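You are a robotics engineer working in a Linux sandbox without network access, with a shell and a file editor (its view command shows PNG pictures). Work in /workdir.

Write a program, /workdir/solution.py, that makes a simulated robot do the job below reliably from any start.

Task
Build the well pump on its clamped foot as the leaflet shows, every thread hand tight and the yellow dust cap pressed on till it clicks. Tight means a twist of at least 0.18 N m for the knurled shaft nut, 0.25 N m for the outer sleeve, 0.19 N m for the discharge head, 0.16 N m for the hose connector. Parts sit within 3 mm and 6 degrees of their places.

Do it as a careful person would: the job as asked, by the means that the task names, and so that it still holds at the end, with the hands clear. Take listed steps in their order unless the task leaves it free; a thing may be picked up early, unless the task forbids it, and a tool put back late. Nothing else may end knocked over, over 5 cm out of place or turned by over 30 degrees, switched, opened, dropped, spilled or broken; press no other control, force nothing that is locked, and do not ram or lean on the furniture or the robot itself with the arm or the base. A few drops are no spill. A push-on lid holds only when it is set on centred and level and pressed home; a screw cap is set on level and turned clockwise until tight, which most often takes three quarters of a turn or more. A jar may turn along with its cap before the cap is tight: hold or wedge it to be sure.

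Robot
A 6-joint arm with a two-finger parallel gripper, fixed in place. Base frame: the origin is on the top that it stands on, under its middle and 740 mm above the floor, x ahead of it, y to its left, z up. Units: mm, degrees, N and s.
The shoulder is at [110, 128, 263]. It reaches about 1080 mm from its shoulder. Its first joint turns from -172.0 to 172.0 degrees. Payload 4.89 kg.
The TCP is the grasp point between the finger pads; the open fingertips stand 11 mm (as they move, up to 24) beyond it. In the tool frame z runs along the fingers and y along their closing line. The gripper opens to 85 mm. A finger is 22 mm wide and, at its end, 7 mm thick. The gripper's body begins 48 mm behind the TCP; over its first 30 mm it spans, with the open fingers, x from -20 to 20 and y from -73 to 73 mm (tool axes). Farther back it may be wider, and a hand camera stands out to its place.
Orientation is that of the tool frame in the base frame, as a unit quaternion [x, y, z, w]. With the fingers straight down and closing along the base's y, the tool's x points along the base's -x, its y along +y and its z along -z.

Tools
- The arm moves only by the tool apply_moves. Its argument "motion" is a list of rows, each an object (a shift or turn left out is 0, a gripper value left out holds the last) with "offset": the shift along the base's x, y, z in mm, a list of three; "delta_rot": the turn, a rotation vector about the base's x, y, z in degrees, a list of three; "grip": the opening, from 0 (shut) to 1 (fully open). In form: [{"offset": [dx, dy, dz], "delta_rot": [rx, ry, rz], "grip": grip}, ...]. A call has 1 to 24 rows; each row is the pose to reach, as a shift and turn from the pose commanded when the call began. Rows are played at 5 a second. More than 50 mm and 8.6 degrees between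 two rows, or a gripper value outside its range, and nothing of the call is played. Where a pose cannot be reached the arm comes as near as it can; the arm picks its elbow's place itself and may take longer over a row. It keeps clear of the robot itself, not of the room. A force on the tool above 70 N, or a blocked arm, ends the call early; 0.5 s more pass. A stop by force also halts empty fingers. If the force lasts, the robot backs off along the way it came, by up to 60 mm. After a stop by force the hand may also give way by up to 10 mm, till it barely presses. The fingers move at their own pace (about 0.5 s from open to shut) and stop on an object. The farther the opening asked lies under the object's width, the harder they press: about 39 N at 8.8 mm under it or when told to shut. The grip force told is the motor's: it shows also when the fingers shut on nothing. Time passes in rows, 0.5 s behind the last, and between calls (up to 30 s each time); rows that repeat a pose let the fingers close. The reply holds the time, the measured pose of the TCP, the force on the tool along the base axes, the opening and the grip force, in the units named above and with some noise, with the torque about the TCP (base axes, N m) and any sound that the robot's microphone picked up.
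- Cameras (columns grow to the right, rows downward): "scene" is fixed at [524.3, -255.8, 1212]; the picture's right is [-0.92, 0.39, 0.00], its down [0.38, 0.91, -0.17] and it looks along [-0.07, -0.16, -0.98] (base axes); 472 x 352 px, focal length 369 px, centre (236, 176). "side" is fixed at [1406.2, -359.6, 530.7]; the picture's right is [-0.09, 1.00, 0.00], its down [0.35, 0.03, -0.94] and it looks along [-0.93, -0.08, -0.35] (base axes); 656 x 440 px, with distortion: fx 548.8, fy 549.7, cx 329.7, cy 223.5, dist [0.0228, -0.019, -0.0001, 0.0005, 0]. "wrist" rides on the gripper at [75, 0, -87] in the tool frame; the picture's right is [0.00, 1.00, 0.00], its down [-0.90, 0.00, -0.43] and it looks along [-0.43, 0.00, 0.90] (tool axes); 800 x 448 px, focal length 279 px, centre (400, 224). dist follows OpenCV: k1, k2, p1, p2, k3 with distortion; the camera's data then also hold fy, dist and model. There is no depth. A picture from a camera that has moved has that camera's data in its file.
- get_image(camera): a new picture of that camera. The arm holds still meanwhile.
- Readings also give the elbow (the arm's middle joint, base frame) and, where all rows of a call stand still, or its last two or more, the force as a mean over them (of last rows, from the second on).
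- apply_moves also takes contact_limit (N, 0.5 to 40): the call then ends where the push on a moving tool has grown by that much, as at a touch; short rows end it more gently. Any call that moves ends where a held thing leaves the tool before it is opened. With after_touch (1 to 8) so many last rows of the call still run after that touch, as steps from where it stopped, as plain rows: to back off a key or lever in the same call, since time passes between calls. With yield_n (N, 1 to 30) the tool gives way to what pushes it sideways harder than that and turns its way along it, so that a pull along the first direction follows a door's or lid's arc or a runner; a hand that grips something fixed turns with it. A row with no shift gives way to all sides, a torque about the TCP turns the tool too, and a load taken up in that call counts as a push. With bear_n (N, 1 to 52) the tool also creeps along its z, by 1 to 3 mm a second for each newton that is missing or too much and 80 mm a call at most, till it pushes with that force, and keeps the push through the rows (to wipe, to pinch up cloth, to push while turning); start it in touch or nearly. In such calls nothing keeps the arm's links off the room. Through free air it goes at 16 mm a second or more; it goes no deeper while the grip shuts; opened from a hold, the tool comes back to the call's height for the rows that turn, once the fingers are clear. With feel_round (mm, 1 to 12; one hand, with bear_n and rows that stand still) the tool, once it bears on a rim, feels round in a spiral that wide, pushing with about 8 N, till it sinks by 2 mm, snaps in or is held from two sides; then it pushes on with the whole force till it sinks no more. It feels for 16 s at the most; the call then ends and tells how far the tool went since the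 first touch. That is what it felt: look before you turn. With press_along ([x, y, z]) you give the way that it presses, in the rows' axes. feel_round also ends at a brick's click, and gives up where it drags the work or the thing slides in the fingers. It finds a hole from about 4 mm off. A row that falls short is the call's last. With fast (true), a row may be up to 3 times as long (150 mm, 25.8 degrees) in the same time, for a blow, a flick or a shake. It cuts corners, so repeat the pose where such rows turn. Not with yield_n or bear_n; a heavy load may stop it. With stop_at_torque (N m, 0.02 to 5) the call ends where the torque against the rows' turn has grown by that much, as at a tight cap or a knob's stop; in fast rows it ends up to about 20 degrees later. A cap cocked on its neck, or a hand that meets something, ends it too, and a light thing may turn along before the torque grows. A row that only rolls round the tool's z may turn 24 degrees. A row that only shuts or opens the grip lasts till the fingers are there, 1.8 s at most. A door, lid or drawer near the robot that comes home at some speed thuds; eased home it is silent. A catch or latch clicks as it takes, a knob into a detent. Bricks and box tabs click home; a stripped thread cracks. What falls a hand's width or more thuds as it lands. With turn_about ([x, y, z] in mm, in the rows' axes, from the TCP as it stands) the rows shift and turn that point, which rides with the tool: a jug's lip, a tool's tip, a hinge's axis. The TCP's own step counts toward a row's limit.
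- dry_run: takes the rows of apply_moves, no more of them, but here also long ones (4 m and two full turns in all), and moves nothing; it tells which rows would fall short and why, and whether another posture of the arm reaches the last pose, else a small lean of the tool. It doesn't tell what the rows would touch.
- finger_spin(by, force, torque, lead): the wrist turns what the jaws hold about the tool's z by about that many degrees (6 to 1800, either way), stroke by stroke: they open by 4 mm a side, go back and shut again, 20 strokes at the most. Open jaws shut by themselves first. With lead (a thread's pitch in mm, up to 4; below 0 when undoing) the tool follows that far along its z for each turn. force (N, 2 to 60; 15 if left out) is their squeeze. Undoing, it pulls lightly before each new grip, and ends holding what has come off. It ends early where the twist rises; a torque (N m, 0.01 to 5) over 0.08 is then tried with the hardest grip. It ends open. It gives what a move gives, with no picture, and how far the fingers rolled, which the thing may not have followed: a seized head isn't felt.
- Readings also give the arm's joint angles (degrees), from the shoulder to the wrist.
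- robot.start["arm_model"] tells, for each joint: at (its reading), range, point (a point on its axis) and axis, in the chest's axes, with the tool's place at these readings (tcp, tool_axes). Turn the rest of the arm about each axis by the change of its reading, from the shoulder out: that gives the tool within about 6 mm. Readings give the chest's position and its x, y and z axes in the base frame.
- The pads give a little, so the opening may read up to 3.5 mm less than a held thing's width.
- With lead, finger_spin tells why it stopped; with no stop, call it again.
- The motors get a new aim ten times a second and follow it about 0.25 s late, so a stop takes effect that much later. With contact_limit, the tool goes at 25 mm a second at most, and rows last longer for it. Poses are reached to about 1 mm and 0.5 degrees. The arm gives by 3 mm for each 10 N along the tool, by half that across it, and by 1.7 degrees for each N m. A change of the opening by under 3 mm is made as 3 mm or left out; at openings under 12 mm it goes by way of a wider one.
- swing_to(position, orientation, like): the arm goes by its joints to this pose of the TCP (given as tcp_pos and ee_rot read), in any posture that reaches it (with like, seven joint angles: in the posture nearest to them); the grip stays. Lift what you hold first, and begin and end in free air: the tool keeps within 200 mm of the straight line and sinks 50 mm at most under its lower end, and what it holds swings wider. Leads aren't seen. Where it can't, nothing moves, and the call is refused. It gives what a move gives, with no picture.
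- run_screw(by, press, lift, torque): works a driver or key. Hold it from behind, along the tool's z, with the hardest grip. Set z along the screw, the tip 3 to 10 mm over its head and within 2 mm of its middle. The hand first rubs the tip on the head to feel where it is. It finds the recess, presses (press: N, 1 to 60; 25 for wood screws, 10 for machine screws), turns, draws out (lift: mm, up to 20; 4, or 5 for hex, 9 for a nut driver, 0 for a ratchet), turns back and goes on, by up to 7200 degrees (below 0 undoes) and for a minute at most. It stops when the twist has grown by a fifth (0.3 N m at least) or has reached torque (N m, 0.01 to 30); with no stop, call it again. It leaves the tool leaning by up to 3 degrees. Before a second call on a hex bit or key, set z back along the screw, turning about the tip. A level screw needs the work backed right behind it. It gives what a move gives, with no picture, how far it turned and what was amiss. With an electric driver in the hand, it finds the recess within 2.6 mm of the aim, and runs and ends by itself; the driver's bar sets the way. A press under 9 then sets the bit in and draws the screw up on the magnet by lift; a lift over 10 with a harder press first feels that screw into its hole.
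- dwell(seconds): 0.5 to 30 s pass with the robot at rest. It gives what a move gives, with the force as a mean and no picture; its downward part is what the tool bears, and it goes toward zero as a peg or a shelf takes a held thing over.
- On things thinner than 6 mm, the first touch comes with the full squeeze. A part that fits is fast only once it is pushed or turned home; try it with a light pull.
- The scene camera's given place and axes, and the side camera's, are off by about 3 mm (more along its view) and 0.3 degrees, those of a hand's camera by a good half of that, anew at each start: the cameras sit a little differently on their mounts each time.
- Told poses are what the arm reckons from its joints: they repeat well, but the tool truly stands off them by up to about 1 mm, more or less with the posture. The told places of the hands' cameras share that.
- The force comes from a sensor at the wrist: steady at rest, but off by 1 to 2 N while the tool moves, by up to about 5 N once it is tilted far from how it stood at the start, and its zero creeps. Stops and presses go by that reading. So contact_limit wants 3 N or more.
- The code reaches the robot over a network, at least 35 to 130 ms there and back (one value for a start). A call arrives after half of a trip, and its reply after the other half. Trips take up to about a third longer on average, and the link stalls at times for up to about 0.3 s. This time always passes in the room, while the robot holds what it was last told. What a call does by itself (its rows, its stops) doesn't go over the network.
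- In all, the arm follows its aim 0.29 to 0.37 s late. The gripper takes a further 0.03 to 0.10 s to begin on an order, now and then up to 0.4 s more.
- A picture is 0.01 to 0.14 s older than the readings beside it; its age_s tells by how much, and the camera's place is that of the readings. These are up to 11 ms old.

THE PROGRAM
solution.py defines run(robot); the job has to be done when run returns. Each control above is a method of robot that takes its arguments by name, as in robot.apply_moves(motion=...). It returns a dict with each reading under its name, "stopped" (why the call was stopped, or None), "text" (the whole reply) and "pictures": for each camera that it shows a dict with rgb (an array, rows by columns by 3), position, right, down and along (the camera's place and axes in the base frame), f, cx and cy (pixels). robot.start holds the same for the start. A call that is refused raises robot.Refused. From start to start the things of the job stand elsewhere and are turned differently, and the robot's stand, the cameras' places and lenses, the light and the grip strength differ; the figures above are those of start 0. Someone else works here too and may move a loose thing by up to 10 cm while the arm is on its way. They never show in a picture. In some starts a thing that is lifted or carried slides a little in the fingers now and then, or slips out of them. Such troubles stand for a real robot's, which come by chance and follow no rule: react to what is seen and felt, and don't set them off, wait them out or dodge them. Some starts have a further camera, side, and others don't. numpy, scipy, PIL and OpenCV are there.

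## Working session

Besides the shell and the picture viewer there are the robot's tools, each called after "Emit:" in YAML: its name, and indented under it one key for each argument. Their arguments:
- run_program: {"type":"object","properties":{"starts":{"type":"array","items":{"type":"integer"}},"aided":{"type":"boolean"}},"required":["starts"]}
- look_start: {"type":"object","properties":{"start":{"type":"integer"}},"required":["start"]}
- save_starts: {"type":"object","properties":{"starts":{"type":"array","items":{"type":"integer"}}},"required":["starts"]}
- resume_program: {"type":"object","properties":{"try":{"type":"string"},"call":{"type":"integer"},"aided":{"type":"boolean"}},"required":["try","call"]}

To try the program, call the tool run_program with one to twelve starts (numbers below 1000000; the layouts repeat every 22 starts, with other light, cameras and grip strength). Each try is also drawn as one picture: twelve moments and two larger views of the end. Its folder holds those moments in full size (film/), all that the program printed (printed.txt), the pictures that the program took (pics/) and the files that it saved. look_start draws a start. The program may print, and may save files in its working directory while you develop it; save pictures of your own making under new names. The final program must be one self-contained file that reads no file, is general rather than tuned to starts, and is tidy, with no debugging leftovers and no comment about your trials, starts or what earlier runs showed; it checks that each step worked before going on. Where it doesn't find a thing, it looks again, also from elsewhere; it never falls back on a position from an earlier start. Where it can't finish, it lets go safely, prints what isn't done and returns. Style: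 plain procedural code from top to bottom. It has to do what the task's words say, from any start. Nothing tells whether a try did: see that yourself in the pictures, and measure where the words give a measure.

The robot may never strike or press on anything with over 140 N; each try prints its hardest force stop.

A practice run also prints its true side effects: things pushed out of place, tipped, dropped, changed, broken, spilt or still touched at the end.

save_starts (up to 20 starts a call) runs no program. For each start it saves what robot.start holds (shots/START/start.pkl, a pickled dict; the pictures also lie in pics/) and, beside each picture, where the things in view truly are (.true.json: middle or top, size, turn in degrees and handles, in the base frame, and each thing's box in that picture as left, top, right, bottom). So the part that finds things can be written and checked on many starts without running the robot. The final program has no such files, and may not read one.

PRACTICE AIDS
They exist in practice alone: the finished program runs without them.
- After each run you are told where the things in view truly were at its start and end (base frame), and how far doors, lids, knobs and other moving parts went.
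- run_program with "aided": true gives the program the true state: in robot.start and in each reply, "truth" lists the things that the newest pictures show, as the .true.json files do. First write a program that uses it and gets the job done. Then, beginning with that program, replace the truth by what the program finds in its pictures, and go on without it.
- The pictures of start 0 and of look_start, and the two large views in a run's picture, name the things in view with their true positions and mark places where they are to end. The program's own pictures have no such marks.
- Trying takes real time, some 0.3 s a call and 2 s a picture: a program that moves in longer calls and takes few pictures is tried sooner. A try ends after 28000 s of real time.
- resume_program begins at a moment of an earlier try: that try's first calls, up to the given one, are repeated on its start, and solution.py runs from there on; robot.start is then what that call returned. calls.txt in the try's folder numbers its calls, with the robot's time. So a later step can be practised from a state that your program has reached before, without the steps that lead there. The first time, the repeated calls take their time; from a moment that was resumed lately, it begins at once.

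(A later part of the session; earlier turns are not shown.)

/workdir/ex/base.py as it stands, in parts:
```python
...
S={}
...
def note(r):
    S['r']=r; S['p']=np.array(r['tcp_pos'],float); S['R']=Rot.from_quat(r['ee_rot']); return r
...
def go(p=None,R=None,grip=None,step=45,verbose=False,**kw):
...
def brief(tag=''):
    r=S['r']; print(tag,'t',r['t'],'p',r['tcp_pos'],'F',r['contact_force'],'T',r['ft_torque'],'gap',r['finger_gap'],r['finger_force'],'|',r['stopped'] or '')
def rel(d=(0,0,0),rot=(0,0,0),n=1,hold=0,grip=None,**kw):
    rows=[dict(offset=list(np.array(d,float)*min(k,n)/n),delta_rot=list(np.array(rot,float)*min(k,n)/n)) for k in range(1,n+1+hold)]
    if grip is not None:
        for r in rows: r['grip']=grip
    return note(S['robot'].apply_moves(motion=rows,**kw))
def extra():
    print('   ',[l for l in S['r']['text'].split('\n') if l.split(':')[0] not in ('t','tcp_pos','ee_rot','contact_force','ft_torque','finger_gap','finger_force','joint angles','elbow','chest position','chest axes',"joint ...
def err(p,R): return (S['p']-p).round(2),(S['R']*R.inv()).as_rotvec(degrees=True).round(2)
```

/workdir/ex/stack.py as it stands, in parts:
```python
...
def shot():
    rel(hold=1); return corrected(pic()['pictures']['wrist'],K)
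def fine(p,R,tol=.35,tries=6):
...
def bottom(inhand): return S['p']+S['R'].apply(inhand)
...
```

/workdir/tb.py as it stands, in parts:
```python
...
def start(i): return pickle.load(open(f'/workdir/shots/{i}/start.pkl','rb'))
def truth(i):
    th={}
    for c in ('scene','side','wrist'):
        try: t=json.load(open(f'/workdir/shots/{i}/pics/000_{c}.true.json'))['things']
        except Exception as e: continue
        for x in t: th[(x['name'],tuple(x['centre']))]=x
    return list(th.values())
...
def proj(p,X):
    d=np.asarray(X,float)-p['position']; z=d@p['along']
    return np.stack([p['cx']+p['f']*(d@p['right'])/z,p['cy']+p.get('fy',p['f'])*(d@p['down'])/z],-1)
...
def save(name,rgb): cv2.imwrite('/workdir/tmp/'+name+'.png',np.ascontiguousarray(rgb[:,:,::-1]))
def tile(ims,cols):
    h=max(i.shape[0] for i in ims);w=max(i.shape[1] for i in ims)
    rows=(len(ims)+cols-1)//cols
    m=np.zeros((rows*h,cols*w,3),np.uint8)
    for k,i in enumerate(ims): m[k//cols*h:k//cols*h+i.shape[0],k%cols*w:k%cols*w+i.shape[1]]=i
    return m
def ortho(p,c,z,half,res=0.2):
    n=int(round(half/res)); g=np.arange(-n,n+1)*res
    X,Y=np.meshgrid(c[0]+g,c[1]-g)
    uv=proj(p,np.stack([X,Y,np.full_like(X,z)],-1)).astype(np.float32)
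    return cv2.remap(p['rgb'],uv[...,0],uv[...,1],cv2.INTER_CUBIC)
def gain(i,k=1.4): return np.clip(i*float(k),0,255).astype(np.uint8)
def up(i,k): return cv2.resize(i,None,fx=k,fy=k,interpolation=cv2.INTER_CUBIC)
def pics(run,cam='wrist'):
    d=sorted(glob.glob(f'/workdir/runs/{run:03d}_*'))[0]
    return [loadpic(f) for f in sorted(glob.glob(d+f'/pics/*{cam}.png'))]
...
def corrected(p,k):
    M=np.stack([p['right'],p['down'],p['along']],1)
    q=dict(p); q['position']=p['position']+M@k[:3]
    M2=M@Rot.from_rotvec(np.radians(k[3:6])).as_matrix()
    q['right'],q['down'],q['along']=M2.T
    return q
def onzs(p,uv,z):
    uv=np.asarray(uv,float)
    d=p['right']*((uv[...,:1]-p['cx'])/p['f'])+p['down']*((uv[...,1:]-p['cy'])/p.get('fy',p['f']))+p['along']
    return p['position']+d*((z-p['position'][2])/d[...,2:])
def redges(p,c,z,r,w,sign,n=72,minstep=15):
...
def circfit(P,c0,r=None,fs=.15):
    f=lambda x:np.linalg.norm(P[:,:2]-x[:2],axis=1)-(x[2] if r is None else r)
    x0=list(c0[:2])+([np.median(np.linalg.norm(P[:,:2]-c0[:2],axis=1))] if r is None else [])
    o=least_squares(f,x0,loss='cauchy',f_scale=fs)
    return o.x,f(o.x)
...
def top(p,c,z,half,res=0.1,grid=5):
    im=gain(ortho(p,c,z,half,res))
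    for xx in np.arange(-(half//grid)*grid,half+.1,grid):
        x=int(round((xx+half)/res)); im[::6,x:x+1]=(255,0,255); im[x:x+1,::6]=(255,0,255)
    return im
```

View /workdir/tmp/a.png

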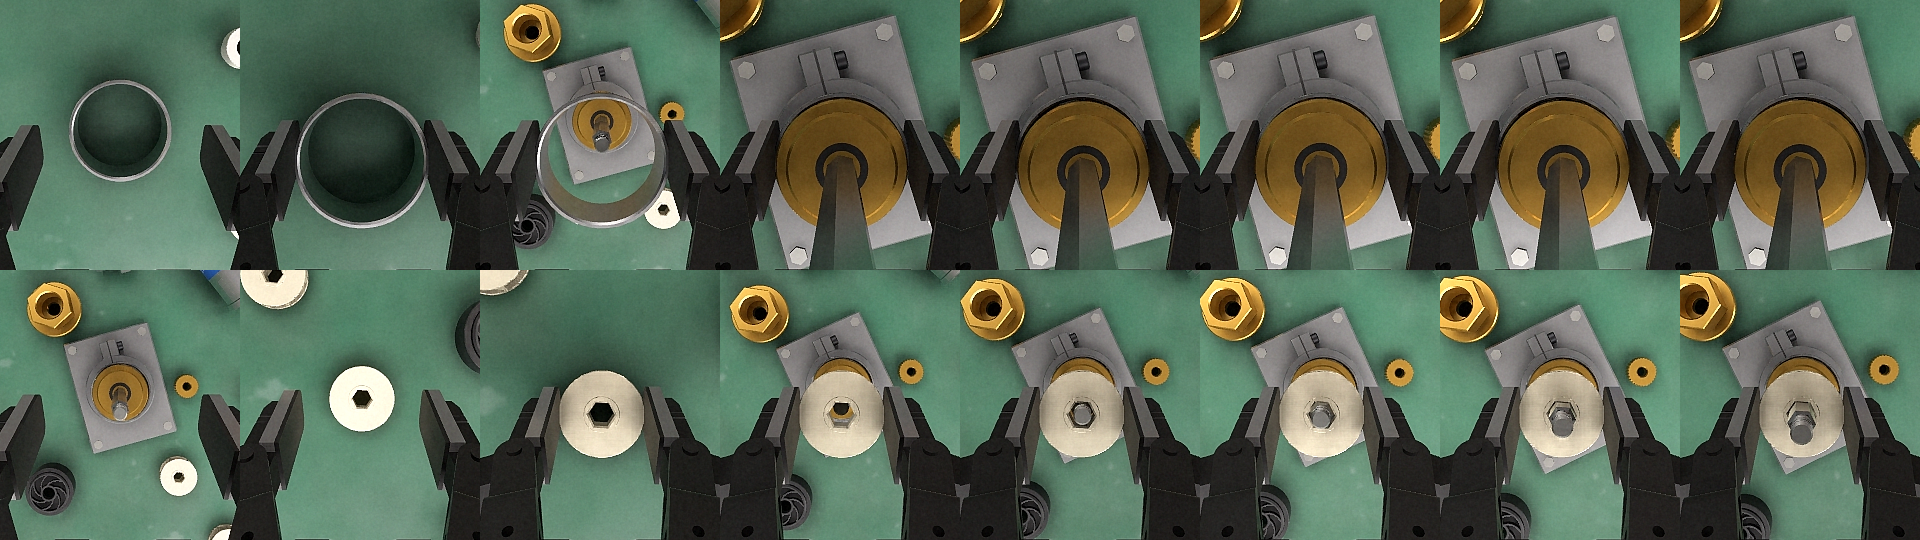

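```bash
cd /workdir; ./pr 8 | sed -n '76,100p'; python3 - <<'E'
from tb import *
k=np.load('tmp/k3.npy')
w=[corrected(p,k) for p in pics(8)[1:]]
c=k[6:8]
save('a',tile([top(w[i],c,z,22,.1,1e9) for i,z in ((12,147.5),(13,140.5),(14,127.5),(15,121),(16,114.5),(17,114))],3)[:,:,:]//1)
save('a',tile([ortho(w[i],c,z,22,.1) for i,z in ((12,147.5),(13,140.5),(14,127.5),(15,121),(16,114.5),(17,114))],3))
E
```

```text
feel t 173.2 p [291.6, -435.2, 127.5] F [0.5, 0.2, -0.2] T [0.01, -0.03, -0.07] gap 50.8 42.2 | SANK
    ['mean force: [-1.22, 1.88, 6.51]', 'the tool went since the first touch: [-1.6, 0.8, -0.2]', 'SANK
   bottom [ -1.1    0.53 100.28]
down t 174.2 p [291.6, -435.2, 127.2] F [-0.8, 0.1, -0.6] T [0.03, -0.11, -0.11] gap 50.8 42.4 | TOUCH
   bottom [-1.1   0.53 99.98]
feel t 180.2 p [292.9, -436.2, 126.9] F [-1.1, 0.8, -0.2] T [-0.02, 0.02, -0.05] gap 50.8 41.6 | SANK
    ['mean force: [0.44, 0.87, 7.26]', 'the tool went since the first touch: [1.4, -1.0, -0.3]', 'SANK
   bottom [ 0.06 -0.26 99.74]
down t 181.2 p [293.0, -436.0, 126.9] F [-0.3, 0.9, -0.2] T [-0.01, 0.04, -0.05] gap 50.8 41.3 | TOUCH
   bottom [ 0.16 -0.06 99.74]
feel t 187.8 p [291.6, -435.2, 126.6] F [0.8, 0.1, -0.8] T [-0.01, 0.01, -0.06] gap 50.8 41.9 | SANK
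    ['mean force: [-1.44, 1.88, 6.63]', 'the tool went since the first touch: [-1.6, 0.8, -0.2]', 'SANK
   bottom [-1.09  0.66 99.41]
down t 188.8 p [291.6, -435.2, 126.6] F [0.1, 0.3, -0.3] T [0.02, 0.0, -0.06] gap 50.8 41.4 | TOUCH
   bottom [-1.09  0.66 99.41]
feel t 194.5 p [293.5, -435.7, 126.6] F [-1.4, 1.3, -0.9] T [0.04, -0.02, -0.08] gap 50.8 41.6 | SANK
    ['mean force: [-0.02, 0.84, 6.93]', 'the tool went since the first touch: [1.8, -0.6, -0.3]', 'SANK
   bottom [ 0.64  0.31 99.46]
open t 196.9 p [293.5, -435.7, 126.6] F [-0.4, 0.4, -1.2] T [0.04, 0.0, -0.06] gap 62.8 0.0 | 
loc stage impeller [ 658.24 -640.42   20.04] 54
   vs truth [0.24 1.58]
fine 5 [-57.49  37.03 108.22] [-1.54 -1.46  0.01]
gripped t 215.5 p [603.6, -608.5, 134.9] F [0.1, 0.2, -0.8] T [0.02, 0.05, -0.03] gap 27.5 0.0 | 
loc stage impeller [ 657.71 -640.14   19.86] 36
inhand [-102.82   29.86  103.26]
```

View /workdir/tmp/a.png

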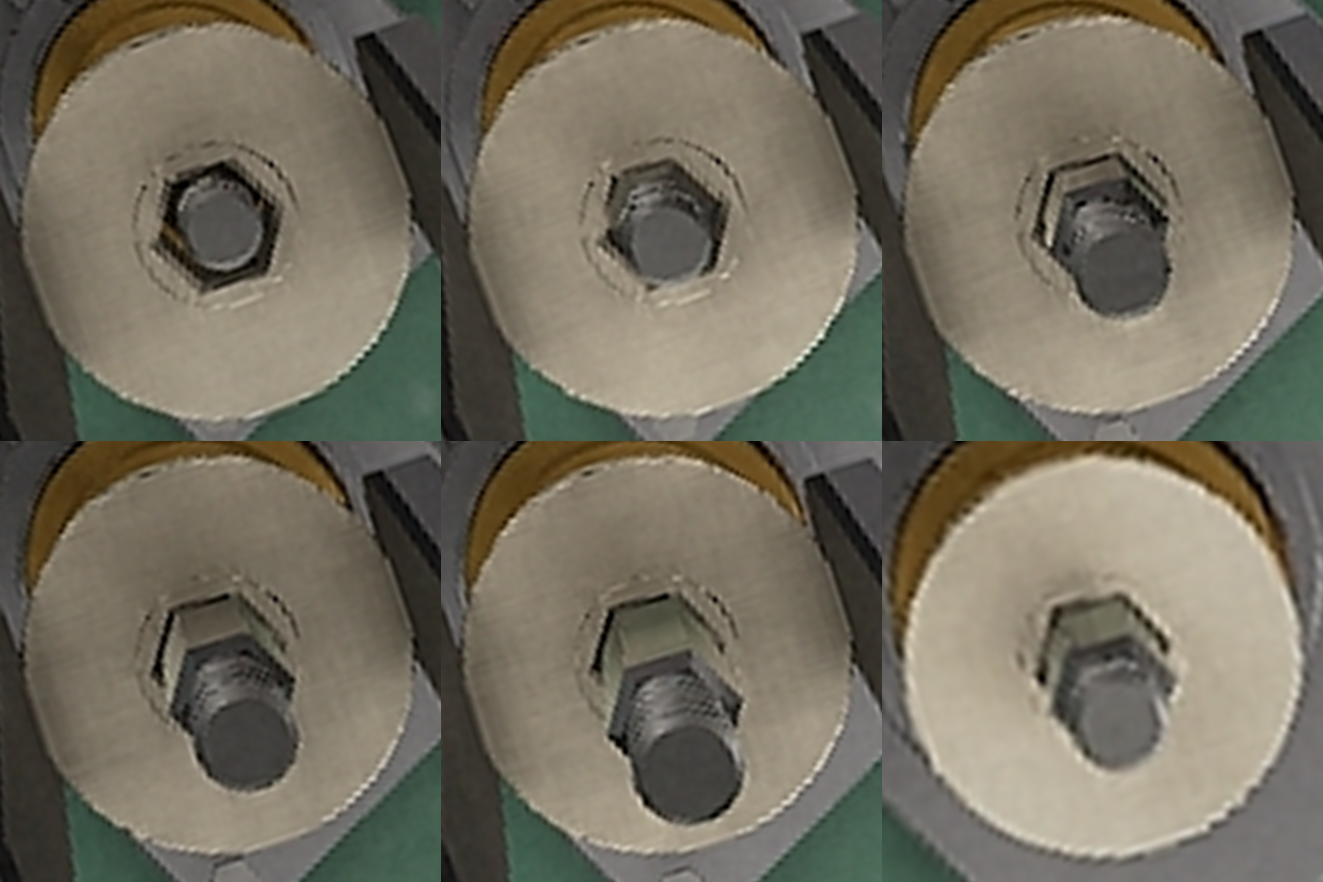

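```bash
cd /workdir; awk '$2>78 && $2<93' runs/008_start3/calls.txt | tr '\n' ';'; cat ex/base.py ex/vis.py ex/stack.py > solution.py; cat >> solution.py <<'E'
def run(robot):
    S['robot']=robot; note(robot.start)
    ih=np.array([-5.59,0.59,27.29])
    print(bottom(ih)-[*C,0])
    for k in range(14):
        rel([0,0,-1.],hold=2); brief('%.1f'%bottom(ih)[2])
        if S['r']['contact_force'][2]>25: break
    for k in range(12):
        rel([0,0,-10.],n=2,contact_limit=25); brief('%.1f'%bottom(ih)[2])
        if S['r']['stopped']: break
    extra(); shot()
    rel(hold=1,grip=52/85); brief('open')
    go([S['p'][0],S['p'][1],200]); shot()
E
```

```text
61 78.9 s apply_moves;62 78.9 s get_image;63 79.8 s apply_moves;64 80.7 s apply_moves;65 81.6 s apply_moves;66 82.4 s apply_moves;67 83.3 s apply_moves;68 84.3 s apply_moves;69 86.0 s apply_moves;70 87.1 s apply_moves;71 87.1 s get_image;72 91.9 s apply_moves;73 92.9 s apply_moves;
```

Emit:
resume_program:
  try: "runs/008_start3"
  call: 69

```text
start 3: the program ran to its end; ended at 119 s after 29 calls; force stops 0; side effects: none; picture: runs/009_start3/film.png
truly, at the start (base frame, mm): strainer ring middle [556.0, -651.0, 11.0], turned 57.0 degrees; stage impeller middle [479.0, -524.0, 5.0], turned 86.0 degrees; diffuser bowl middle [534.0, -447.0, 10.0], turned -149.0 degrees; stage impeller middle [658.0, -642.0, 5.0], turned 24.0 degrees; diffuser bowl middle [279.0, -564.0, 10.0], turned 179.0 degrees; stage impeller middle [393.0, -484.0, 5.0], turned 24.0 degrees; diffuser bowl middle [632.0, -518.0, 10.0], turned -176.0 degrees; stage impeller middle [495.0, -774.0, 5.0], turned -70.0 degrees; diffuser bowl middle [656.0, -800.0, 10.0], turned -162.0 degrees; bearing spider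 middle [440.0, -361.0, 6.0], turned -71.0 degrees; shaft bush middle [585.0, -569.0, 9.0], turned -117.0 degrees; valve poppet middle [127.0, -344.0, 17.0], turned -20.0 degrees; knurled shaft nut middle [352.0, -394.0, 5.0], turned 55.0 degrees; outer sleeve middle [304.0, -254.0, 30.0], turned 158.0 degrees; discharge head middle [187.0, -392.0, 18.0], turned -48.0 degrees; hose connector middle [216.0, -314.0, 16.0], turned -44.0 degrees
truly, at the end (base frame, mm): strainer ring middle [291.0, -431.0, 33.0], turned 57.0 degrees; stage impeller middle [290.0, -432.0, 63.0], turned 74.0 degrees; diffuser bowl middle [534.0, -447.0, 10.0], turned -149.0 degrees; stage impeller middle [658.0, -642.0, 5.0], turned 24.0 degrees; diffuser bowl middle [279.0, -564.0, 10.0], turned 179.0 degrees; stage impeller middle [393.0, -484.0, 5.0], turned 24.0 degrees; diffuser bowl middle [632.0, -518.0, 10.0], turned -176.0 degrees; stage impeller middle [495.0, -774.0, 5.0], turned -70.0 degrees; diffuser bowl middle [656.0, -800.0, 10.0], turned -162.0 degrees; bearing spider middle [440.0, -361.0, 6.0], turned -71.0 degrees; shaft bush middle [585.0, -569.0, 9.0], turned -117.0 degrees; valve poppet middle [127.0, -344.0, 17.0], turned -20.0 degrees; knurled shaft nut middle [352.0, -394.0, 5.0], turned 55.0 degrees; outer sleeve middle [304.0, -254.0, 30.0], turned 158.0 degrees; discharge head middle [187.0, -392.0, 18.0], turned -48.0 degrees; hose connector middle [216.0, -314.0, 16.0], turned -44.0 degrees
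164.5] F [0.2, 1.2, 2.8] T [0.0, 0.07, -0.04] gap 39.9 42.1 | 
137.4 t 89.8 p [291.7, -436.4, 164.5] F [-0.2, 1.8, 6.1] T [0.04, 0.06, -0.05] gap 39.9 42.2 | 
137.4 t 91.1 p [291.7, -436.5, 164.5] F [-0.2, 2.6, 8.7] T [0.06, 0.08, -0.02] gap 39.9 42.1 | 
137.3 t 92.4 p [291.8, -436.5, 164.4] F [-0.7, 3.2, 11.6] T [0.13, 0.07, -0.06] gap 39.9 41.8 | 
137.3 t 93.6 p [291.8, -436.5, 164.4] F [-0.6, 4.0, 14.4] T [0.19, 0.15, -0.05] gap 39.9 42.3 | 
134.7 t 94.9 p [291.8, -436.6, 161.8] F [-1.3, 3.5, 10.5] T [0.17, 0.04, -0.08] gap 39.9 41.3 | 
134.4 t 96.2 p [291.8, -436.6, 161.5] F [-1.4, 4.2, 13.1] T [0.14, 0.06, -0.07] gap 39.9 41.4 | 
134.2 t 97.4 p [291.9, -436.5, 161.3] F [-1.3, 4.2, 13.3] T [0.16, 0.07, -0.07] gap 39.9 41.9 | 
133.1 t 98.7 p [291.9, -436.4, 160.2] F [-1.6, 4.7, 14.2] T [0.17, 0.06, -0.07] gap 39.9 41.9 | 
133.0 t 100.0 p [291.9, -436.4, 160.1] F [-2.1, 5.0, 16.7] T [0.25, 0.04, -0.09] gap 39.9 41.6 | 
132.9 t 101.3 p [291.9, -436.5, 160.0] F [-2.0, 5.8, 19.4] T [0.23, 0.08, -0.08] gap 39.9 41.4 | 
132.1 t 102.5 p [291.8, -436.2, 159.2] F [-2.2, 6.2, 20.1] T [0.27, 0.09, -0.09] gap 39.9 41.3 | 
131.4 t 103.8 p [292.0, -436.4, 158.5] F [-1.8, 6.8, 20.5] T [0.21, 0.12, -0.06] gap 39.9 42.1 | 
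121.0 t 104.9 p [291.9, -436.2, 148.1] F [-2.1, 6.6, 20.7] T [0.19, 0.06, -0.08] gap 39.7 41.7 | 
111.1 t 106.0 p [292.1, -436.6, 138.2] F [-1.6, 6.8, 20.5] T [0.14, 0.11, -0.05] gap 39.7 42.3 | 
101.3 t 107.0 p [292.2, -436.5, 128.4] F [-2.2, 7.1, 20.7] T [0.12, 0.05, -0.05] gap 39.7 42.3 | 
90.8 t 108.1 p [292.2, -436.4, 117.9] F [-1.8, 6.8, 20.8] T [0.19, 0.08, -0.06] gap 39.7 41.9 | 
81.1 t 109.2 p [292.2, -436.7, 108.2] F [-2.2, 7.1, 20.7] T [0.14, 0.05, -0.05] gap 39.7 41.9 | 
71.2 t 110.2 p [292.4, -436.4, 98.3] F [-2.4, 7.5, 20.3] T [0.19, 0.04, -0.06] gap 39.7 41.8 | 
61.3 t 111.3 p [292.0, -436.7, 88.4] F [-0.1, 8.6, 21.2] T [0.27, 0.07, -0.01] gap 39.7 42.1 | 
54.3 t 112.4 p [292.3, -437.0, 81.4] F [-2.7, 8.3, 29.1] T [0.25, 0.09, 0.03] gap 39.7 41.6 | 
52.7 t 113.8 p [292.3, -437.5, 79.8] F [-0.6, 1.5, -0.3] T [0.1, -0.23, 0.26] gap 39.7 41.7 | stopped in row 2: the force on the tool changed by as much as was asked; the commanded pose now lies on the row's line, as far along as the tool got
    ["stopped in row 2: the force on the tool changed by as much as was asked; the commanded pose now lies on the row's line, as far along as the tool got"]
open t 116.2 p [292.0, -436.6, 79.2] F [-0.6, 1.3, -0.7] T [-0.1, -0.04, -0.05] gap 51.7 0.1 |
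```

```bash
cd /workdir; python3 - <<'E'
from tb import *
np.set_printoptions(precision=2,suppress=True)
k=np.load('tmp/k3.npy')
w=[corrected(p,k) for p in pics(9)]
c=k[6:8]
print(len(w))
for p,z in ((corrected(pics(8)[11],k),166.),(corrected(pics(8)[12],k),147.5),(w[-2],66),(w[-1],68)):
    cc=c
    for ww in (2,1,.7):
        uv=redges(p,cc,z,19.8,ww,-1,minstep=5); x,res=circfit(onzs(p,uv,z),cc); cc=x[:2]
    h=p['position'][2]-z
    print(x,(abs(res)<.15).sum(),'z if r=19.7:',p['position'][2]-h*19.7/x[2])
save('a',tile([ortho(w[-2],c,66,30,.1),ortho(w[-1],c,68,30,.1)],3))
E
```

```text
2
numpy/_core/fromnumeric.py:3860: RuntimeWarning: Mean of empty slice.
  return _methods._mean(a, axis=axis, dtype=dtype,
numpy/_core/_methods.py:144: RuntimeWarning: invalid value encountered in scalar divide
  ret = ret.dtype.type(ret / rcount)
Traceback (most recent call last):
  File "<stdin>", line 10, in <module>
  File "/workdir/tb.py", line 72, in circfit
    o=least_squares(f,x0,loss='cauchy',f_scale=fs)
ValueError: Initial guess is outside of provided bounds
```

View /workdir/tmp/a.png

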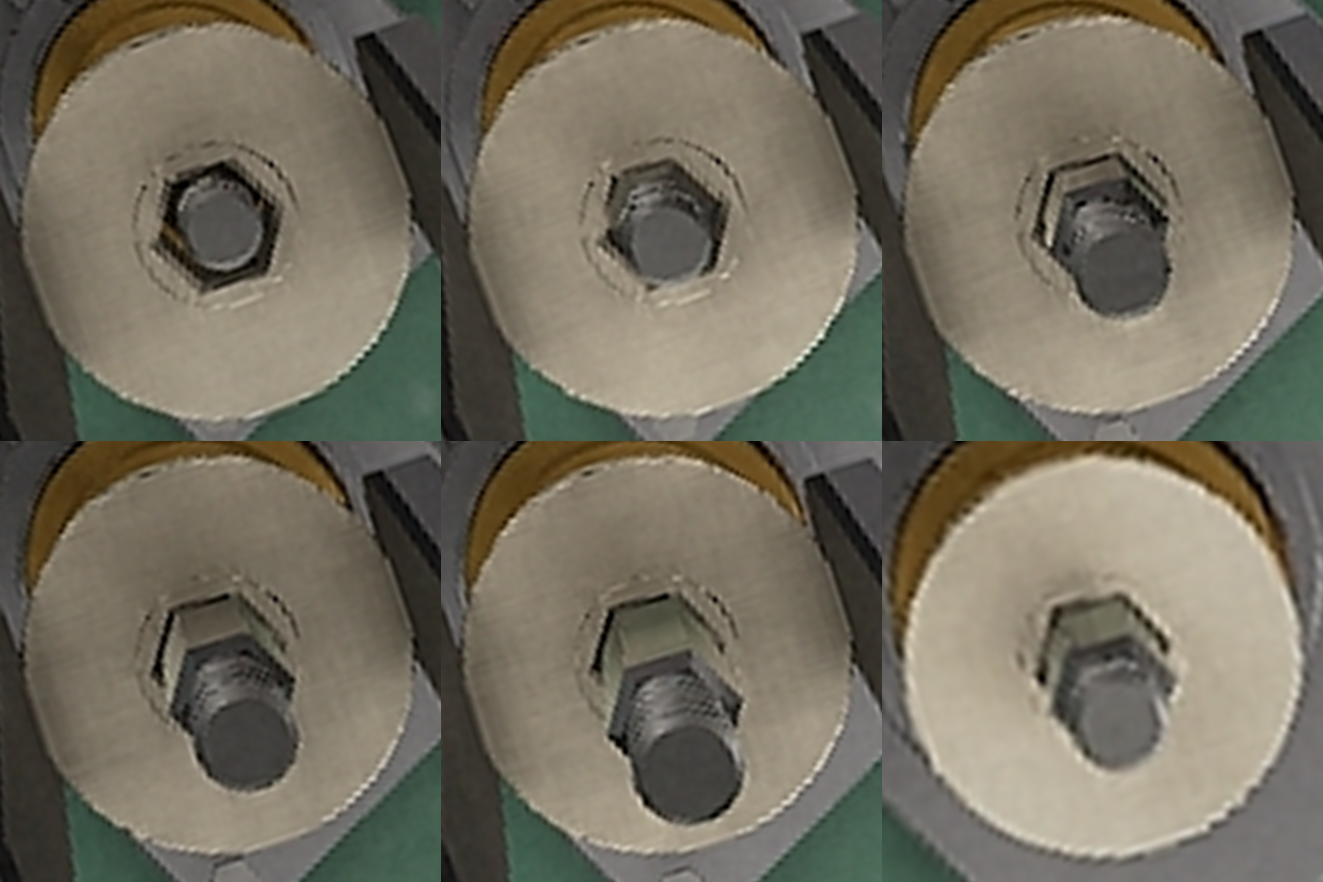

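```bash
cd /workdir; python3 - <<'E'
from tb import *
np.set_printoptions(precision=2,suppress=True)
k=np.load('tmp/k3.npy')
w=[corrected(p,k) for p in pics(9)]
c=k[6:8]
for p,z in ((corrected(pics(8)[12],k),166.),(corrected(pics(8)[13],k),147.5),(w[-2],66),(w[-1],68)):
    cc=c
    for ww in (2,1,.7):
        uv=redges(p,cc,z,19.8,ww,-1,minstep=5); x,res=circfit(onzs(p,uv,z),cc); cc=x[:2]
    h=p['position'][2]-z
    print(x,(abs(res)<.15).sum(),'z if r=19.7:',p['position'][2]-h*19.7/x[2],p['position'][2])
E
```

```text
[ 290.45 -431.12   19.74] 37 z if r=19.7: 166.2751096128805 293.6856011722143
[ 289.7  -430.84   19.63] 43 z if r=19.7: 147.03413934772982 274.0985438428681
[ 290.18 -430.46   19.89] 28 z if r=19.7: 67.18445274030684 189.50452631129454
[ 290.3  -430.2    19.83] 54 z if r=19.7: 69.61382331934689 309.80369731342796
```

```bash
cd /workdir; python3 - <<'E'
from tb import *
np.set_printoptions(precision=1,suppress=True,linewidth=200)
L=[]
for i in range(40):
    s=start(i);m=s['arm_model'];P=np.array(m['point']);q=np.radians(m['at']);b=np.array([-np.sin(q[0]),np.cos(q[0]),0])
    inpl=lambda v:np.linalg.norm(v-b*(v@b))
    L.append([*s['chest position'],P[0][0],(P[1]-P[0])@b,(P[3]-P[0])@b,(P[5]-P[0])@b,inpl(P[3]-P[1]),inpl(P[4]-P[3]),np.linalg.norm(P[6]-P[5]),np.linalg.norm(m['tcp']-P[6]),*m['at']])
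L=np.array(L);print(L.min(0));print(L.max(0))
ims=[]
for i in (27,29,31,33,34,35,36,39):
    p=start(i)['pictures']['scene'];im=p['rgb'].copy()
    box=np.array([[160,-222,113],[160,222,113],[-120,222,113],[-120,-222,113]])
    cv2.polylines(im,[proj(p,box).astype(np.int32)],True,(255,0,255),1)
    cv2.polylines(im,[proj(p,[[-79,-174,113],[-79,-174,800]]).astype(np.int32)],True,(255,255,0),1)
    cv2.putText(im,str(i),(5,20),0,.7,(255,255,0),2)
    ims.append(im)
save('a',tile(ims,4))
for i in range(40):
    for t in truth(i):
        x,y,_=t['centre']; d=np.hypot(max(0,x-160,-120-x),max(0,abs(y)-222))
        if d<80: print(i,t['name'],t['centre'],t['yaw'],round(d))
E
```

```text
[  -0.2   -0.2  262.8   60.   137.9    6.9  133.9  425.   391.9  141.3  142.  -119.   -19.9    0.    22.4   69.8   89.8 -118.9]
[  0.3   0.7 263.2  60.  138.1   7.1 134.1 425.1 392.1 141.5 142.1  10.2  47.5   0.  119.3 106.2  90.3  10.1]
0 discharge head [16.0, -294.0, 18.0] 171.0 72
1 outer sleeve [213.0, -182.0, 30.0] -51.0 53
2 diffuser bowl [229.0, -54.0, 10.0] 26.0 69
2 discharge head [100.0, -259.0, 18.0] -68.0 37
4 outer sleeve [192.0, -270.0, 29.0] -1.0 58
5 discharge head [182.0, -248.0, 18.0] 162.0 34
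7 discharge head [177.0, -138.0, 17.0] 73.0 17
9 valve poppet [234.0, -183.0, 17.0] -35.0 74
9 outer sleeve [235.0, -24.0, 30.0] 44.0 75
11 discharge head [203.0, -172.0, 17.0] 107.0 43
12 strainer ring [120.0, -292.0, 11.0] -65.0 70
16 valve poppet [153.0, -239.0, 16.0] 0.0 17
18 knurled shaft nut [89.0, -292.0, 5.0] -120.0 70
18 discharge head [217.0, -229.0, 18.0] 15.0 57
19 discharge head [209.0, -245.0, 18.0] 171.0 54
21 discharge head [184.0, -87.0, 18.0] -156.0 24
22 discharge head [16.0, -294.0, 18.0] 171.0 72
23 outer sleeve [213.0, -182.0, 30.0] -51.0 53
24 diffuser bowl [229.0, -54.0, 10.0] 26.0 69
24 discharge head [100.0, -259.0, 18.0] -68.0 37
26 outer sleeve [192.0, -270.0, 29.0] -1.0 58
27 discharge head [182.0, -248.0, 18.0] 162.0 34
29 discharge head [177.0, -138.0, 17.0] 73.0 17
31 valve poppet [234.0, -183.0, 17.0] -35.0 74
31 outer sleeve [235.0, -24.0, 30.0] 44.0 75
33 discharge head [203.0, -172.0, 17.0] 107.0 43
34 strainer ring [120.0, -292.0, 11.0] -65.0 70
38 valve poppet [153.0, -239.0, 16.0] 0.0 17
```

View /workdir/tmp/a.png

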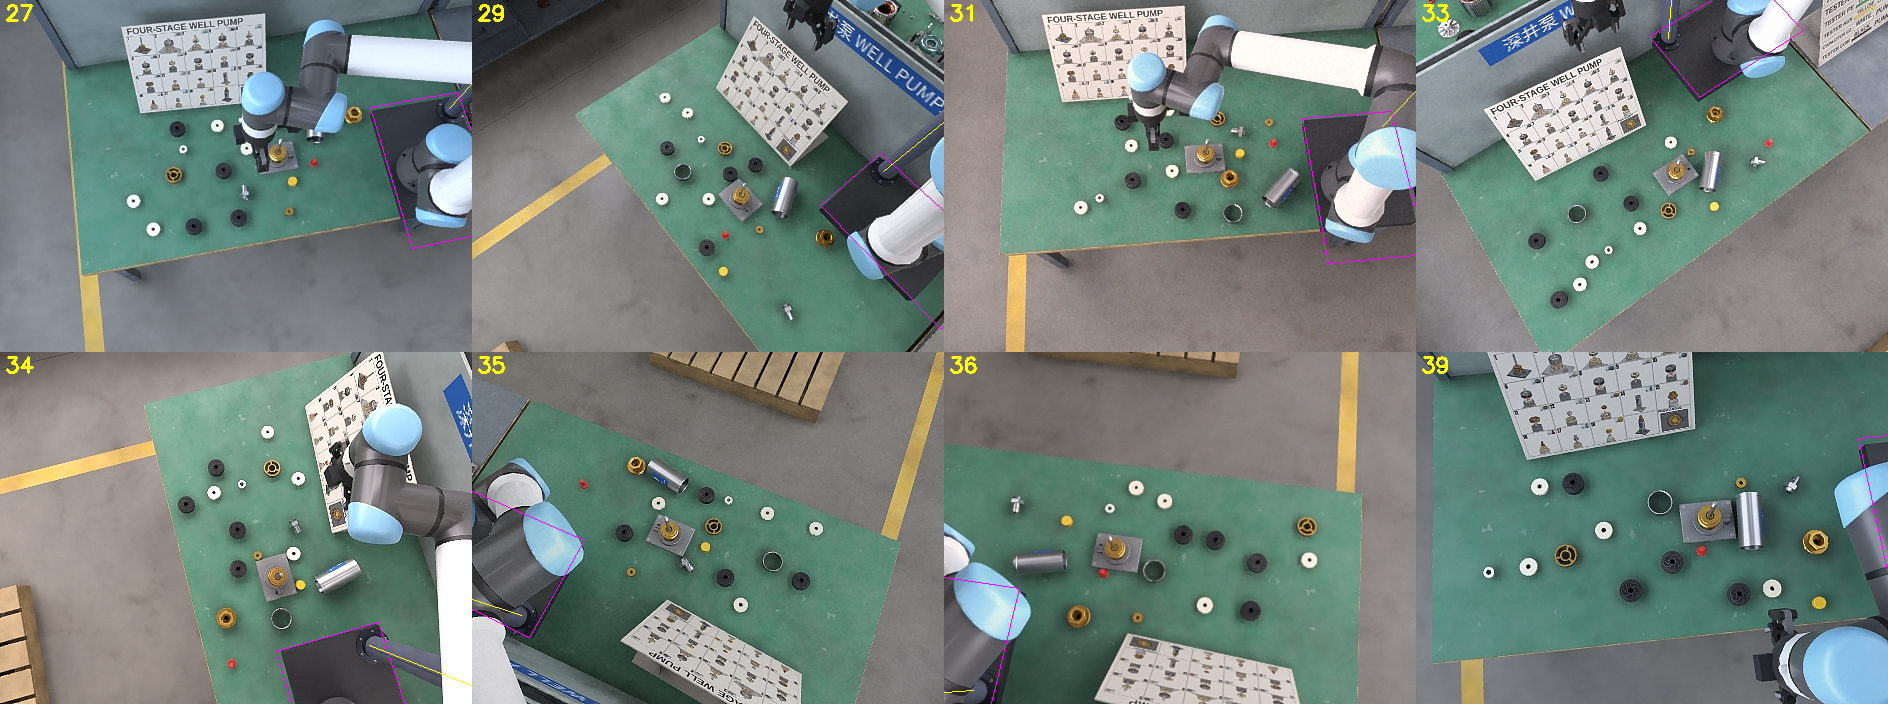

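```bash
cd /workdir; mkdir -p src; cat > src/00_head.py <<'E'
"""Build the four-stage well pump on its clamped foot, in the order of the leaflet.

Lengths are in mm, angles in degrees, forces in N and twists in N m; all places are in the base frame.
A pose is a pair (position, rotation matrix). A part's pose has its origin at the middle of the part's
lower end and its z along the part's axis.
"""
from types import SimpleNamespace

import cv2
import numpy as np
from scipy import ndimage
from scipy.optimize import least_squares
from scipy.spatial.transform import Rotation

UP = np.array([0.0, 0.0, 1.0])

E
cat > src/10_geom.py <<'E'

# ---------------------------------------------------------------- poses

def unit(v):
    return np.asarray(v, float) / np.linalg.norm(v)


def heading(angle):
    return np.array([np.cos(np.radians(angle)), np.sin(np.radians(angle)), 0.0])


def bearing(v):
    return np.degrees(np.arctan2(v[1], v[0]))


def wrap(angle, period=360.0):
    return (angle + period / 2) % period - period / 2


def turn(vector):
    return Rotation.from_rotvec(vector, degrees=True).as_matrix()


def turn_between(start, end):
    return Rotation.from_matrix(end @ start.T).as_rotvec(degrees=True)


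def hand_rotation(yaw, lean=0.0):
    """Fingers down, the camera looking toward yaw. A negative lean brings the camera over the fingertips."""
    return turn(UP * yaw) @ turn([0, 180 - lean, 0])


def frame_along(axis):
    """A rotation whose z is this axis."""
    side = np.cross(UP, axis)
    side = unit(side) if np.linalg.norm(side) > 1e-6 else np.array([0.0, 1.0, 0.0])
    return np.column_stack([np.cross(side, axis), side, axis])


def compose(a, b):
    return a[0] + a[1] @ b[0], a[1] @ b[1]


def inverse(a):
    return -a[1].T @ a[0], a[1].T


def shifted(pose, shift):
    return pose[0] + np.asarray(shift, float), pose[1]


def line_between(start, end, step, step_angle):
    """Poses on the straight way from start (left out) to end."""
    shift, spin = end[0] - start[0], turn_between(start[1], end[1])
    count = int(max(1, np.ceil(np.linalg.norm(shift) / step), np.ceil(np.linalg.norm(spin) / step_angle)))
    return [(start[0] + shift * k / count, turn(spin * k / count) @ start[1]) for k in range(1, count + 1)]


# ---------------------------------------------------------------- the arm

SHOULDER = np.array([60.0, 0.0, 263.0])
UPPER_ARM, FOREARM, WRIST_LINK, WRIST_ASIDE, HAND_LENGTH = 425.0, 392.0, 100.0, 134.0, 242.0
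JOINT_LOW = np.array([-165.0, -90.0, 12.0, -60.0, 20.0, -170.0])
JOINT_HIGH = np.array([165.0, 105.0, 158.0, 267.0, 160.0, 170.0])


def arm_joints(pose):
    """The six joint angles for a tool pose in the arm's usual posture, or None where it is out of reach."""
    place, axes = pose
    wrist = place - HAND_LENGTH * axes[:, 2] - SHOULDER
    radius = np.hypot(wrist[0], wrist[1])
    if radius < WRIST_ASIDE + 30:
        return None
    pan = bearing(wrist) - np.degrees(np.arcsin(WRIST_ASIDE / radius))
    ahead, left = heading(pan), heading(pan + 90)
    link = unit(np.cross(axes[:, 2], left))
    reach = wrist - WRIST_LINK * link
    out, rise = reach @ ahead, reach[2]
    cos_elbow = (out ** 2 + rise ** 2 - UPPER_ARM ** 2 - FOREARM ** 2) / (2 * UPPER_ARM * FOREARM)
    if abs(cos_elbow) > 1:
        return None
    elbow = np.arccos(cos_elbow)
    lift = np.arctan2(out, rise) - np.arctan2(FOREARM * np.sin(elbow), UPPER_ARM + FOREARM * cos_elbow)
    pitch = np.degrees(lift + elbow + np.arctan2(link[2], link @ ahead))
    joints = np.array([pan, np.degrees(lift), np.degrees(elbow), pitch, np.degrees(np.arccos(axes[:, 2] @ left)),
                       np.degrees(np.arctan2(-link @ axes[:, 1], -link @ axes[:, 0])) * -1])
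    return joints if np.all((joints > JOINT_LOW) & (joints < JOINT_HIGH)) else None


def arm_chain(joints):
    """The tool's pose at these joint angles, and the arm's links as (end, end, radius)."""
    pan, lift, elbow, pitch, yaw, roll = joints
    ahead, left = heading(pan), heading(pan + 90)

    def leaning(angle):
        return np.sin(np.radians(angle)) * ahead + np.cos(np.radians(angle)) * UP

    knee = SHOULDER + UPPER_ARM * leaning(lift)
    end = knee + FOREARM * leaning(lift + elbow)
    link = leaning(lift + elbow - pitch + 90)
    wrist = end + WRIST_ASIDE * left + WRIST_LINK * link
    z = np.cos(np.radians(yaw)) * left + np.sin(np.radians(yaw)) * np.cross(left, link)
    x = turn(z * roll) @ -link
    links = [(SHOULDER + 138 * left, knee + 138 * left, 62), (knee, end, 52), (end, end + WRIST_ASIDE * left, 48),
             (wrist - (WRIST_LINK + 15) * link, wrist, 46), (wrist - 15 * z, wrist + 110 * z, 44)]
    return (wrist + HAND_LENGTH * z, np.column_stack([x, np.cross(z, x), z])), links


def fingertip(gap):
    """How far the fingertips stand beyond the TCP at this opening."""
    return min(23.7, np.sqrt(57.5 ** 2 - (gap / 2 - 5.5) ** 2) - 33.1)

E
cat src/00_head.py src/10_geom.py > tmp/g.py; python3 - <<'E'
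import sys; sys.path.insert(0,'tmp')
from g import *
np.set_printoptions(precision=1,suppress=True)
for p,q,j in (([353.9,-899.7,256.7],[0.888,0.343,-0.285,0.109],[-72.3,70.7,16.1,103.2,122.0,60.8]),([359.3,-407.4,117.8],[0.498,0.867,0.001,-0.007],[-68.9,19.5,121.1,139.9,90.4,-9.1]),([611.2,-72.5,365.1],[0,1,0,0],[-21.5,7.4,93.9,101.4,90.0,-21.4])):
    pose=(np.array(p),Rotation.from_quat(q).as_matrix()); a=arm_joints(pose); print(a,j)
    f,_=arm_chain(j); print(f[0],turn_between(f[1],pose[1]))
print([fingertip(g) for g in (85,51.2,40.3,25,0)])
print(hand_rotation(-60,-25)-(Rotation.from_euler('z',-60,degrees=True)*Rotation.from_euler('y',25,degrees=True)*Rotation.from_quat([0,1,0,0])).as_matrix())
E
```

```text
[-72.3  70.8  16.  103.1 122.   60.8] [-72.3, 70.7, 16.1, 103.2, 122.0, 60.8]
[ 353.2 -899.8  256.7] [0.  0.  0.1]
[-68.9  19.5 121.1 139.8  90.4  -9.1] [-68.9, 19.5, 121.1, 139.9, 90.4, -9.1]
[ 359.  -407.4  117.5] [-0.   0.   0.1]
[-21.4   7.5  93.9 101.4  90.  -21.4] [-21.5, 7.4, 93.9, 101.4, 90.0, -21.4]
[611.1 -73.1 365.8] [0.  0.1 0.1]
[np.float64(10.914202253363626), np.float64(20.772441934629242), np.float64(22.502405523502304), 23.7, 23.7]
[[-0.  0.  0.]
 [ 0.  0. -0.]
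 [-0.  0. -0.]]
```

```bash
cd /workdir; python3 - <<'E'
s=open('src/10_geom.py').read()
s=s.replace("np.degrees(np.arctan2(-link @ axes[:, 1], -link @ axes[:, 0])) * -1])","np.degrees(np.arctan2(link @ axes[:, 1], -link @ axes[:, 0]))])")
open('src/10_geom.py','w').write(s)
E
cat > src/20_room.py <<'E'

# ---------------------------------------------------------------- what the arm must keep clear of

def cylinder(pose, radius, low, high):
    return compose(pose, (UP * (low + high) / 2, np.eye(3))), np.array([radius, (high - low) / 2])


def box(pose, low, high):
    low, high = np.array(low, float), np.array(high, float)
    return compose(pose, ((low + high) / 2, np.eye(3))), (high - low) / 2


def standing_at(x, y, yaw=0.0):
    return np.array([x, y, 0.0]), turn(UP * yaw)


ROBOT_STAND = [box(standing_at(0, 0), (-122, -224, 74), (162, 224, 116)), cylinder(standing_at(60, 0), 112, 0, 80),
               cylinder(standing_at(60, 0), 78, 0, 345), cylinder(standing_at(-79, -174), 27, 100, 1500)]


def distance_to(points, solid):
    (centre, axes), half = solid
    local = np.abs((points - centre) @ axes)
    if len(half) == 2:
        local = np.column_stack([np.hypot(local[:, 0], local[:, 1]), local[:, 2]])
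    beyond = local - half
    return np.linalg.norm(np.maximum(beyond, 0), axis=1) + np.minimum(beyond.max(axis=1), 0)


def clearance(balls, solids):
    """The least gap between any ball (x, y, z, radius) and any solid."""
    return min([np.min(distance_to(balls[:, :3], solid) - balls[:, 3]) for solid in solids], default=1000.0)


def moved_balls(balls, pose):
    return np.column_stack([pose[0] + balls[:, :3] @ pose[1].T, balls[:, 3]])


def ball_row(start, end, radius):
    count = int(np.linalg.norm(np.subtract(end, start)) / (0.8 * radius)) + 2
    return np.column_stack([np.linspace(start, end, count), np.full(count, radius)])


def hand_balls(gap):
    """The gripper and its camera at this opening, as balls in the tool frame."""
    tip, side = fingertip(gap), gap / 2
    rows = [ball_row((0, 0, -104), (0, 0, -135), 38), ball_row((-29, 0, -72), (-29, 0, -92), 20),
            ball_row((40, 0, -112), (70, 0, -106), 11), ball_row((79, 0, -96), (82, 0, -103), 20)]
    for y in (-1, 1):
        rows.append(ball_row((0, 0, -75), (0, y * 32, -82), 20))
        for x in (-1, 1):
            rows += [ball_row((x * 8, y * (side + 3.5), tip - 3), (x * 8, y * (side + 3.5), tip - 36), 3.6),
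                     ball_row((x * 7, y * (side + 7), tip - 27), (x * 7, y * (side + 24), tip - 50), 7),
                     ball_row((x * 7, y * (side + 24), tip - 50), (x * 7, y * (54 + gap / 9), -64 - gap / 4), 9),
                     ball_row((x * 13, y * (side + 7), tip - 44), (x * 13, y * 13, -77), 7)]
    return np.vstack(rows)


def part_solids(part):
    return [cylinder(part.pose, *section) for section in part.kind.outline]


def part_balls(kind):
    """A part's outline as points in its own frame."""
    rim = np.array([heading(angle) for angle in range(0, 360, 30)])
    points = [rim * radius + UP * z for radius, low, high in kind.outline
              for z in np.linspace(low, high, 2 + int((high - low) / 15))]
    return np.column_stack([np.vstack(points), np.zeros(12 * len(points))])


def fixed_solids(cell):
    solids = ROBOT_STAND + cell.scenery
    if cell.foot is not None:
        solids = solids + [box(cell.foot, (-62, -47, 0), (62, 47, 10)), box(cell.foot, (30, -14, 0), (54, 14, 23))]
        solids += [cylinder(cell.foot, *section) for section in cell.pump]
    return solids


def all_solids(cell, without=None):
    return fixed_solids(cell) + [solid for part in cell.parts if part is not without for solid in part_solids(part)]


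def room_at(pose, balls, solids):
    """How much room the hand (these balls) and the arm have at a tool pose; far below zero where it is out of reach."""
    joints = arm_joints(pose)
    if joints is None:
        return -1000.0
    hand = moved_balls(balls, pose)
    links = [ball_row(*link) for link in arm_chain(joints)[1]]
    arm, wrist = np.vstack(links), np.vstack(links[3:] + [hand])
    long_links = np.vstack(links[:2])
    gaps = np.linalg.norm(wrist[:, None, :3] - long_links[None, :, :3], axis=2) - wrist[:, 3:] - long_links[:, 3]
    bulky = np.vstack([hand[hand[:, 3] > 8], arm])
    return min(clearance(hand, solids), clearance(np.vstack(links[2:]), solids) - 5,
               clearance(long_links, solids[3:]) - 5, np.min(bulky[:, 2] - bulky[:, 3]), gaps.min() + 10)

E
cat src/00_head.py src/10_geom.py src/20_room.py > tmp/g.py; python3 - <<'E'
import sys; sys.path.insert(0,'tmp')
from g import *
import tb
s=tb.pics(7,'side')[1:]
ims=[]
poses=[((np.array([700,-400,250.]),hand_rotation(-20)),85),((np.array([700,-400,250.]),hand_rotation(70)),85),(None,0),((np.array([293.2,-436.1,43]),hand_rotation(-60,-28)),64.5)]
for p,(pose,g) in zip(s,poses):
    if pose is None: continue
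    k=4; u,v=tb.proj(p,pose[0]-pose[1][:,2]*60).astype(int); o=np.array([u-75,v-75])
    im=tb.up(tb.gain(p['rgb'][o[1]:o[1]+150,o[0]:o[0]+150]),k)
    B=np.vstack([moved_balls(hand_balls(g),pose)]+[ball_row(*l) for l in arm_chain(arm_joints(pose))[1]])
    m=np.zeros(im.shape[:2],np.uint8)
    for b in B:
        q=(tb.proj(p,b[:3])-o+.5)*k; r=b[3]*p['f']/((b[:3]-p['position'])@p['along'])*k
        cv2.circle(m,(int(q[0]),int(q[1])),int(r),255,-1)
    cv2.drawContours(im,cv2.findContours(m,cv2.RETR_LIST,cv2.CHAIN_APPROX_NONE)[0],-1,(255,0,255),1)
    ims.append(im)
tb.save('a',tb.tile(ims,3))
E
```

```text
(no output)
```

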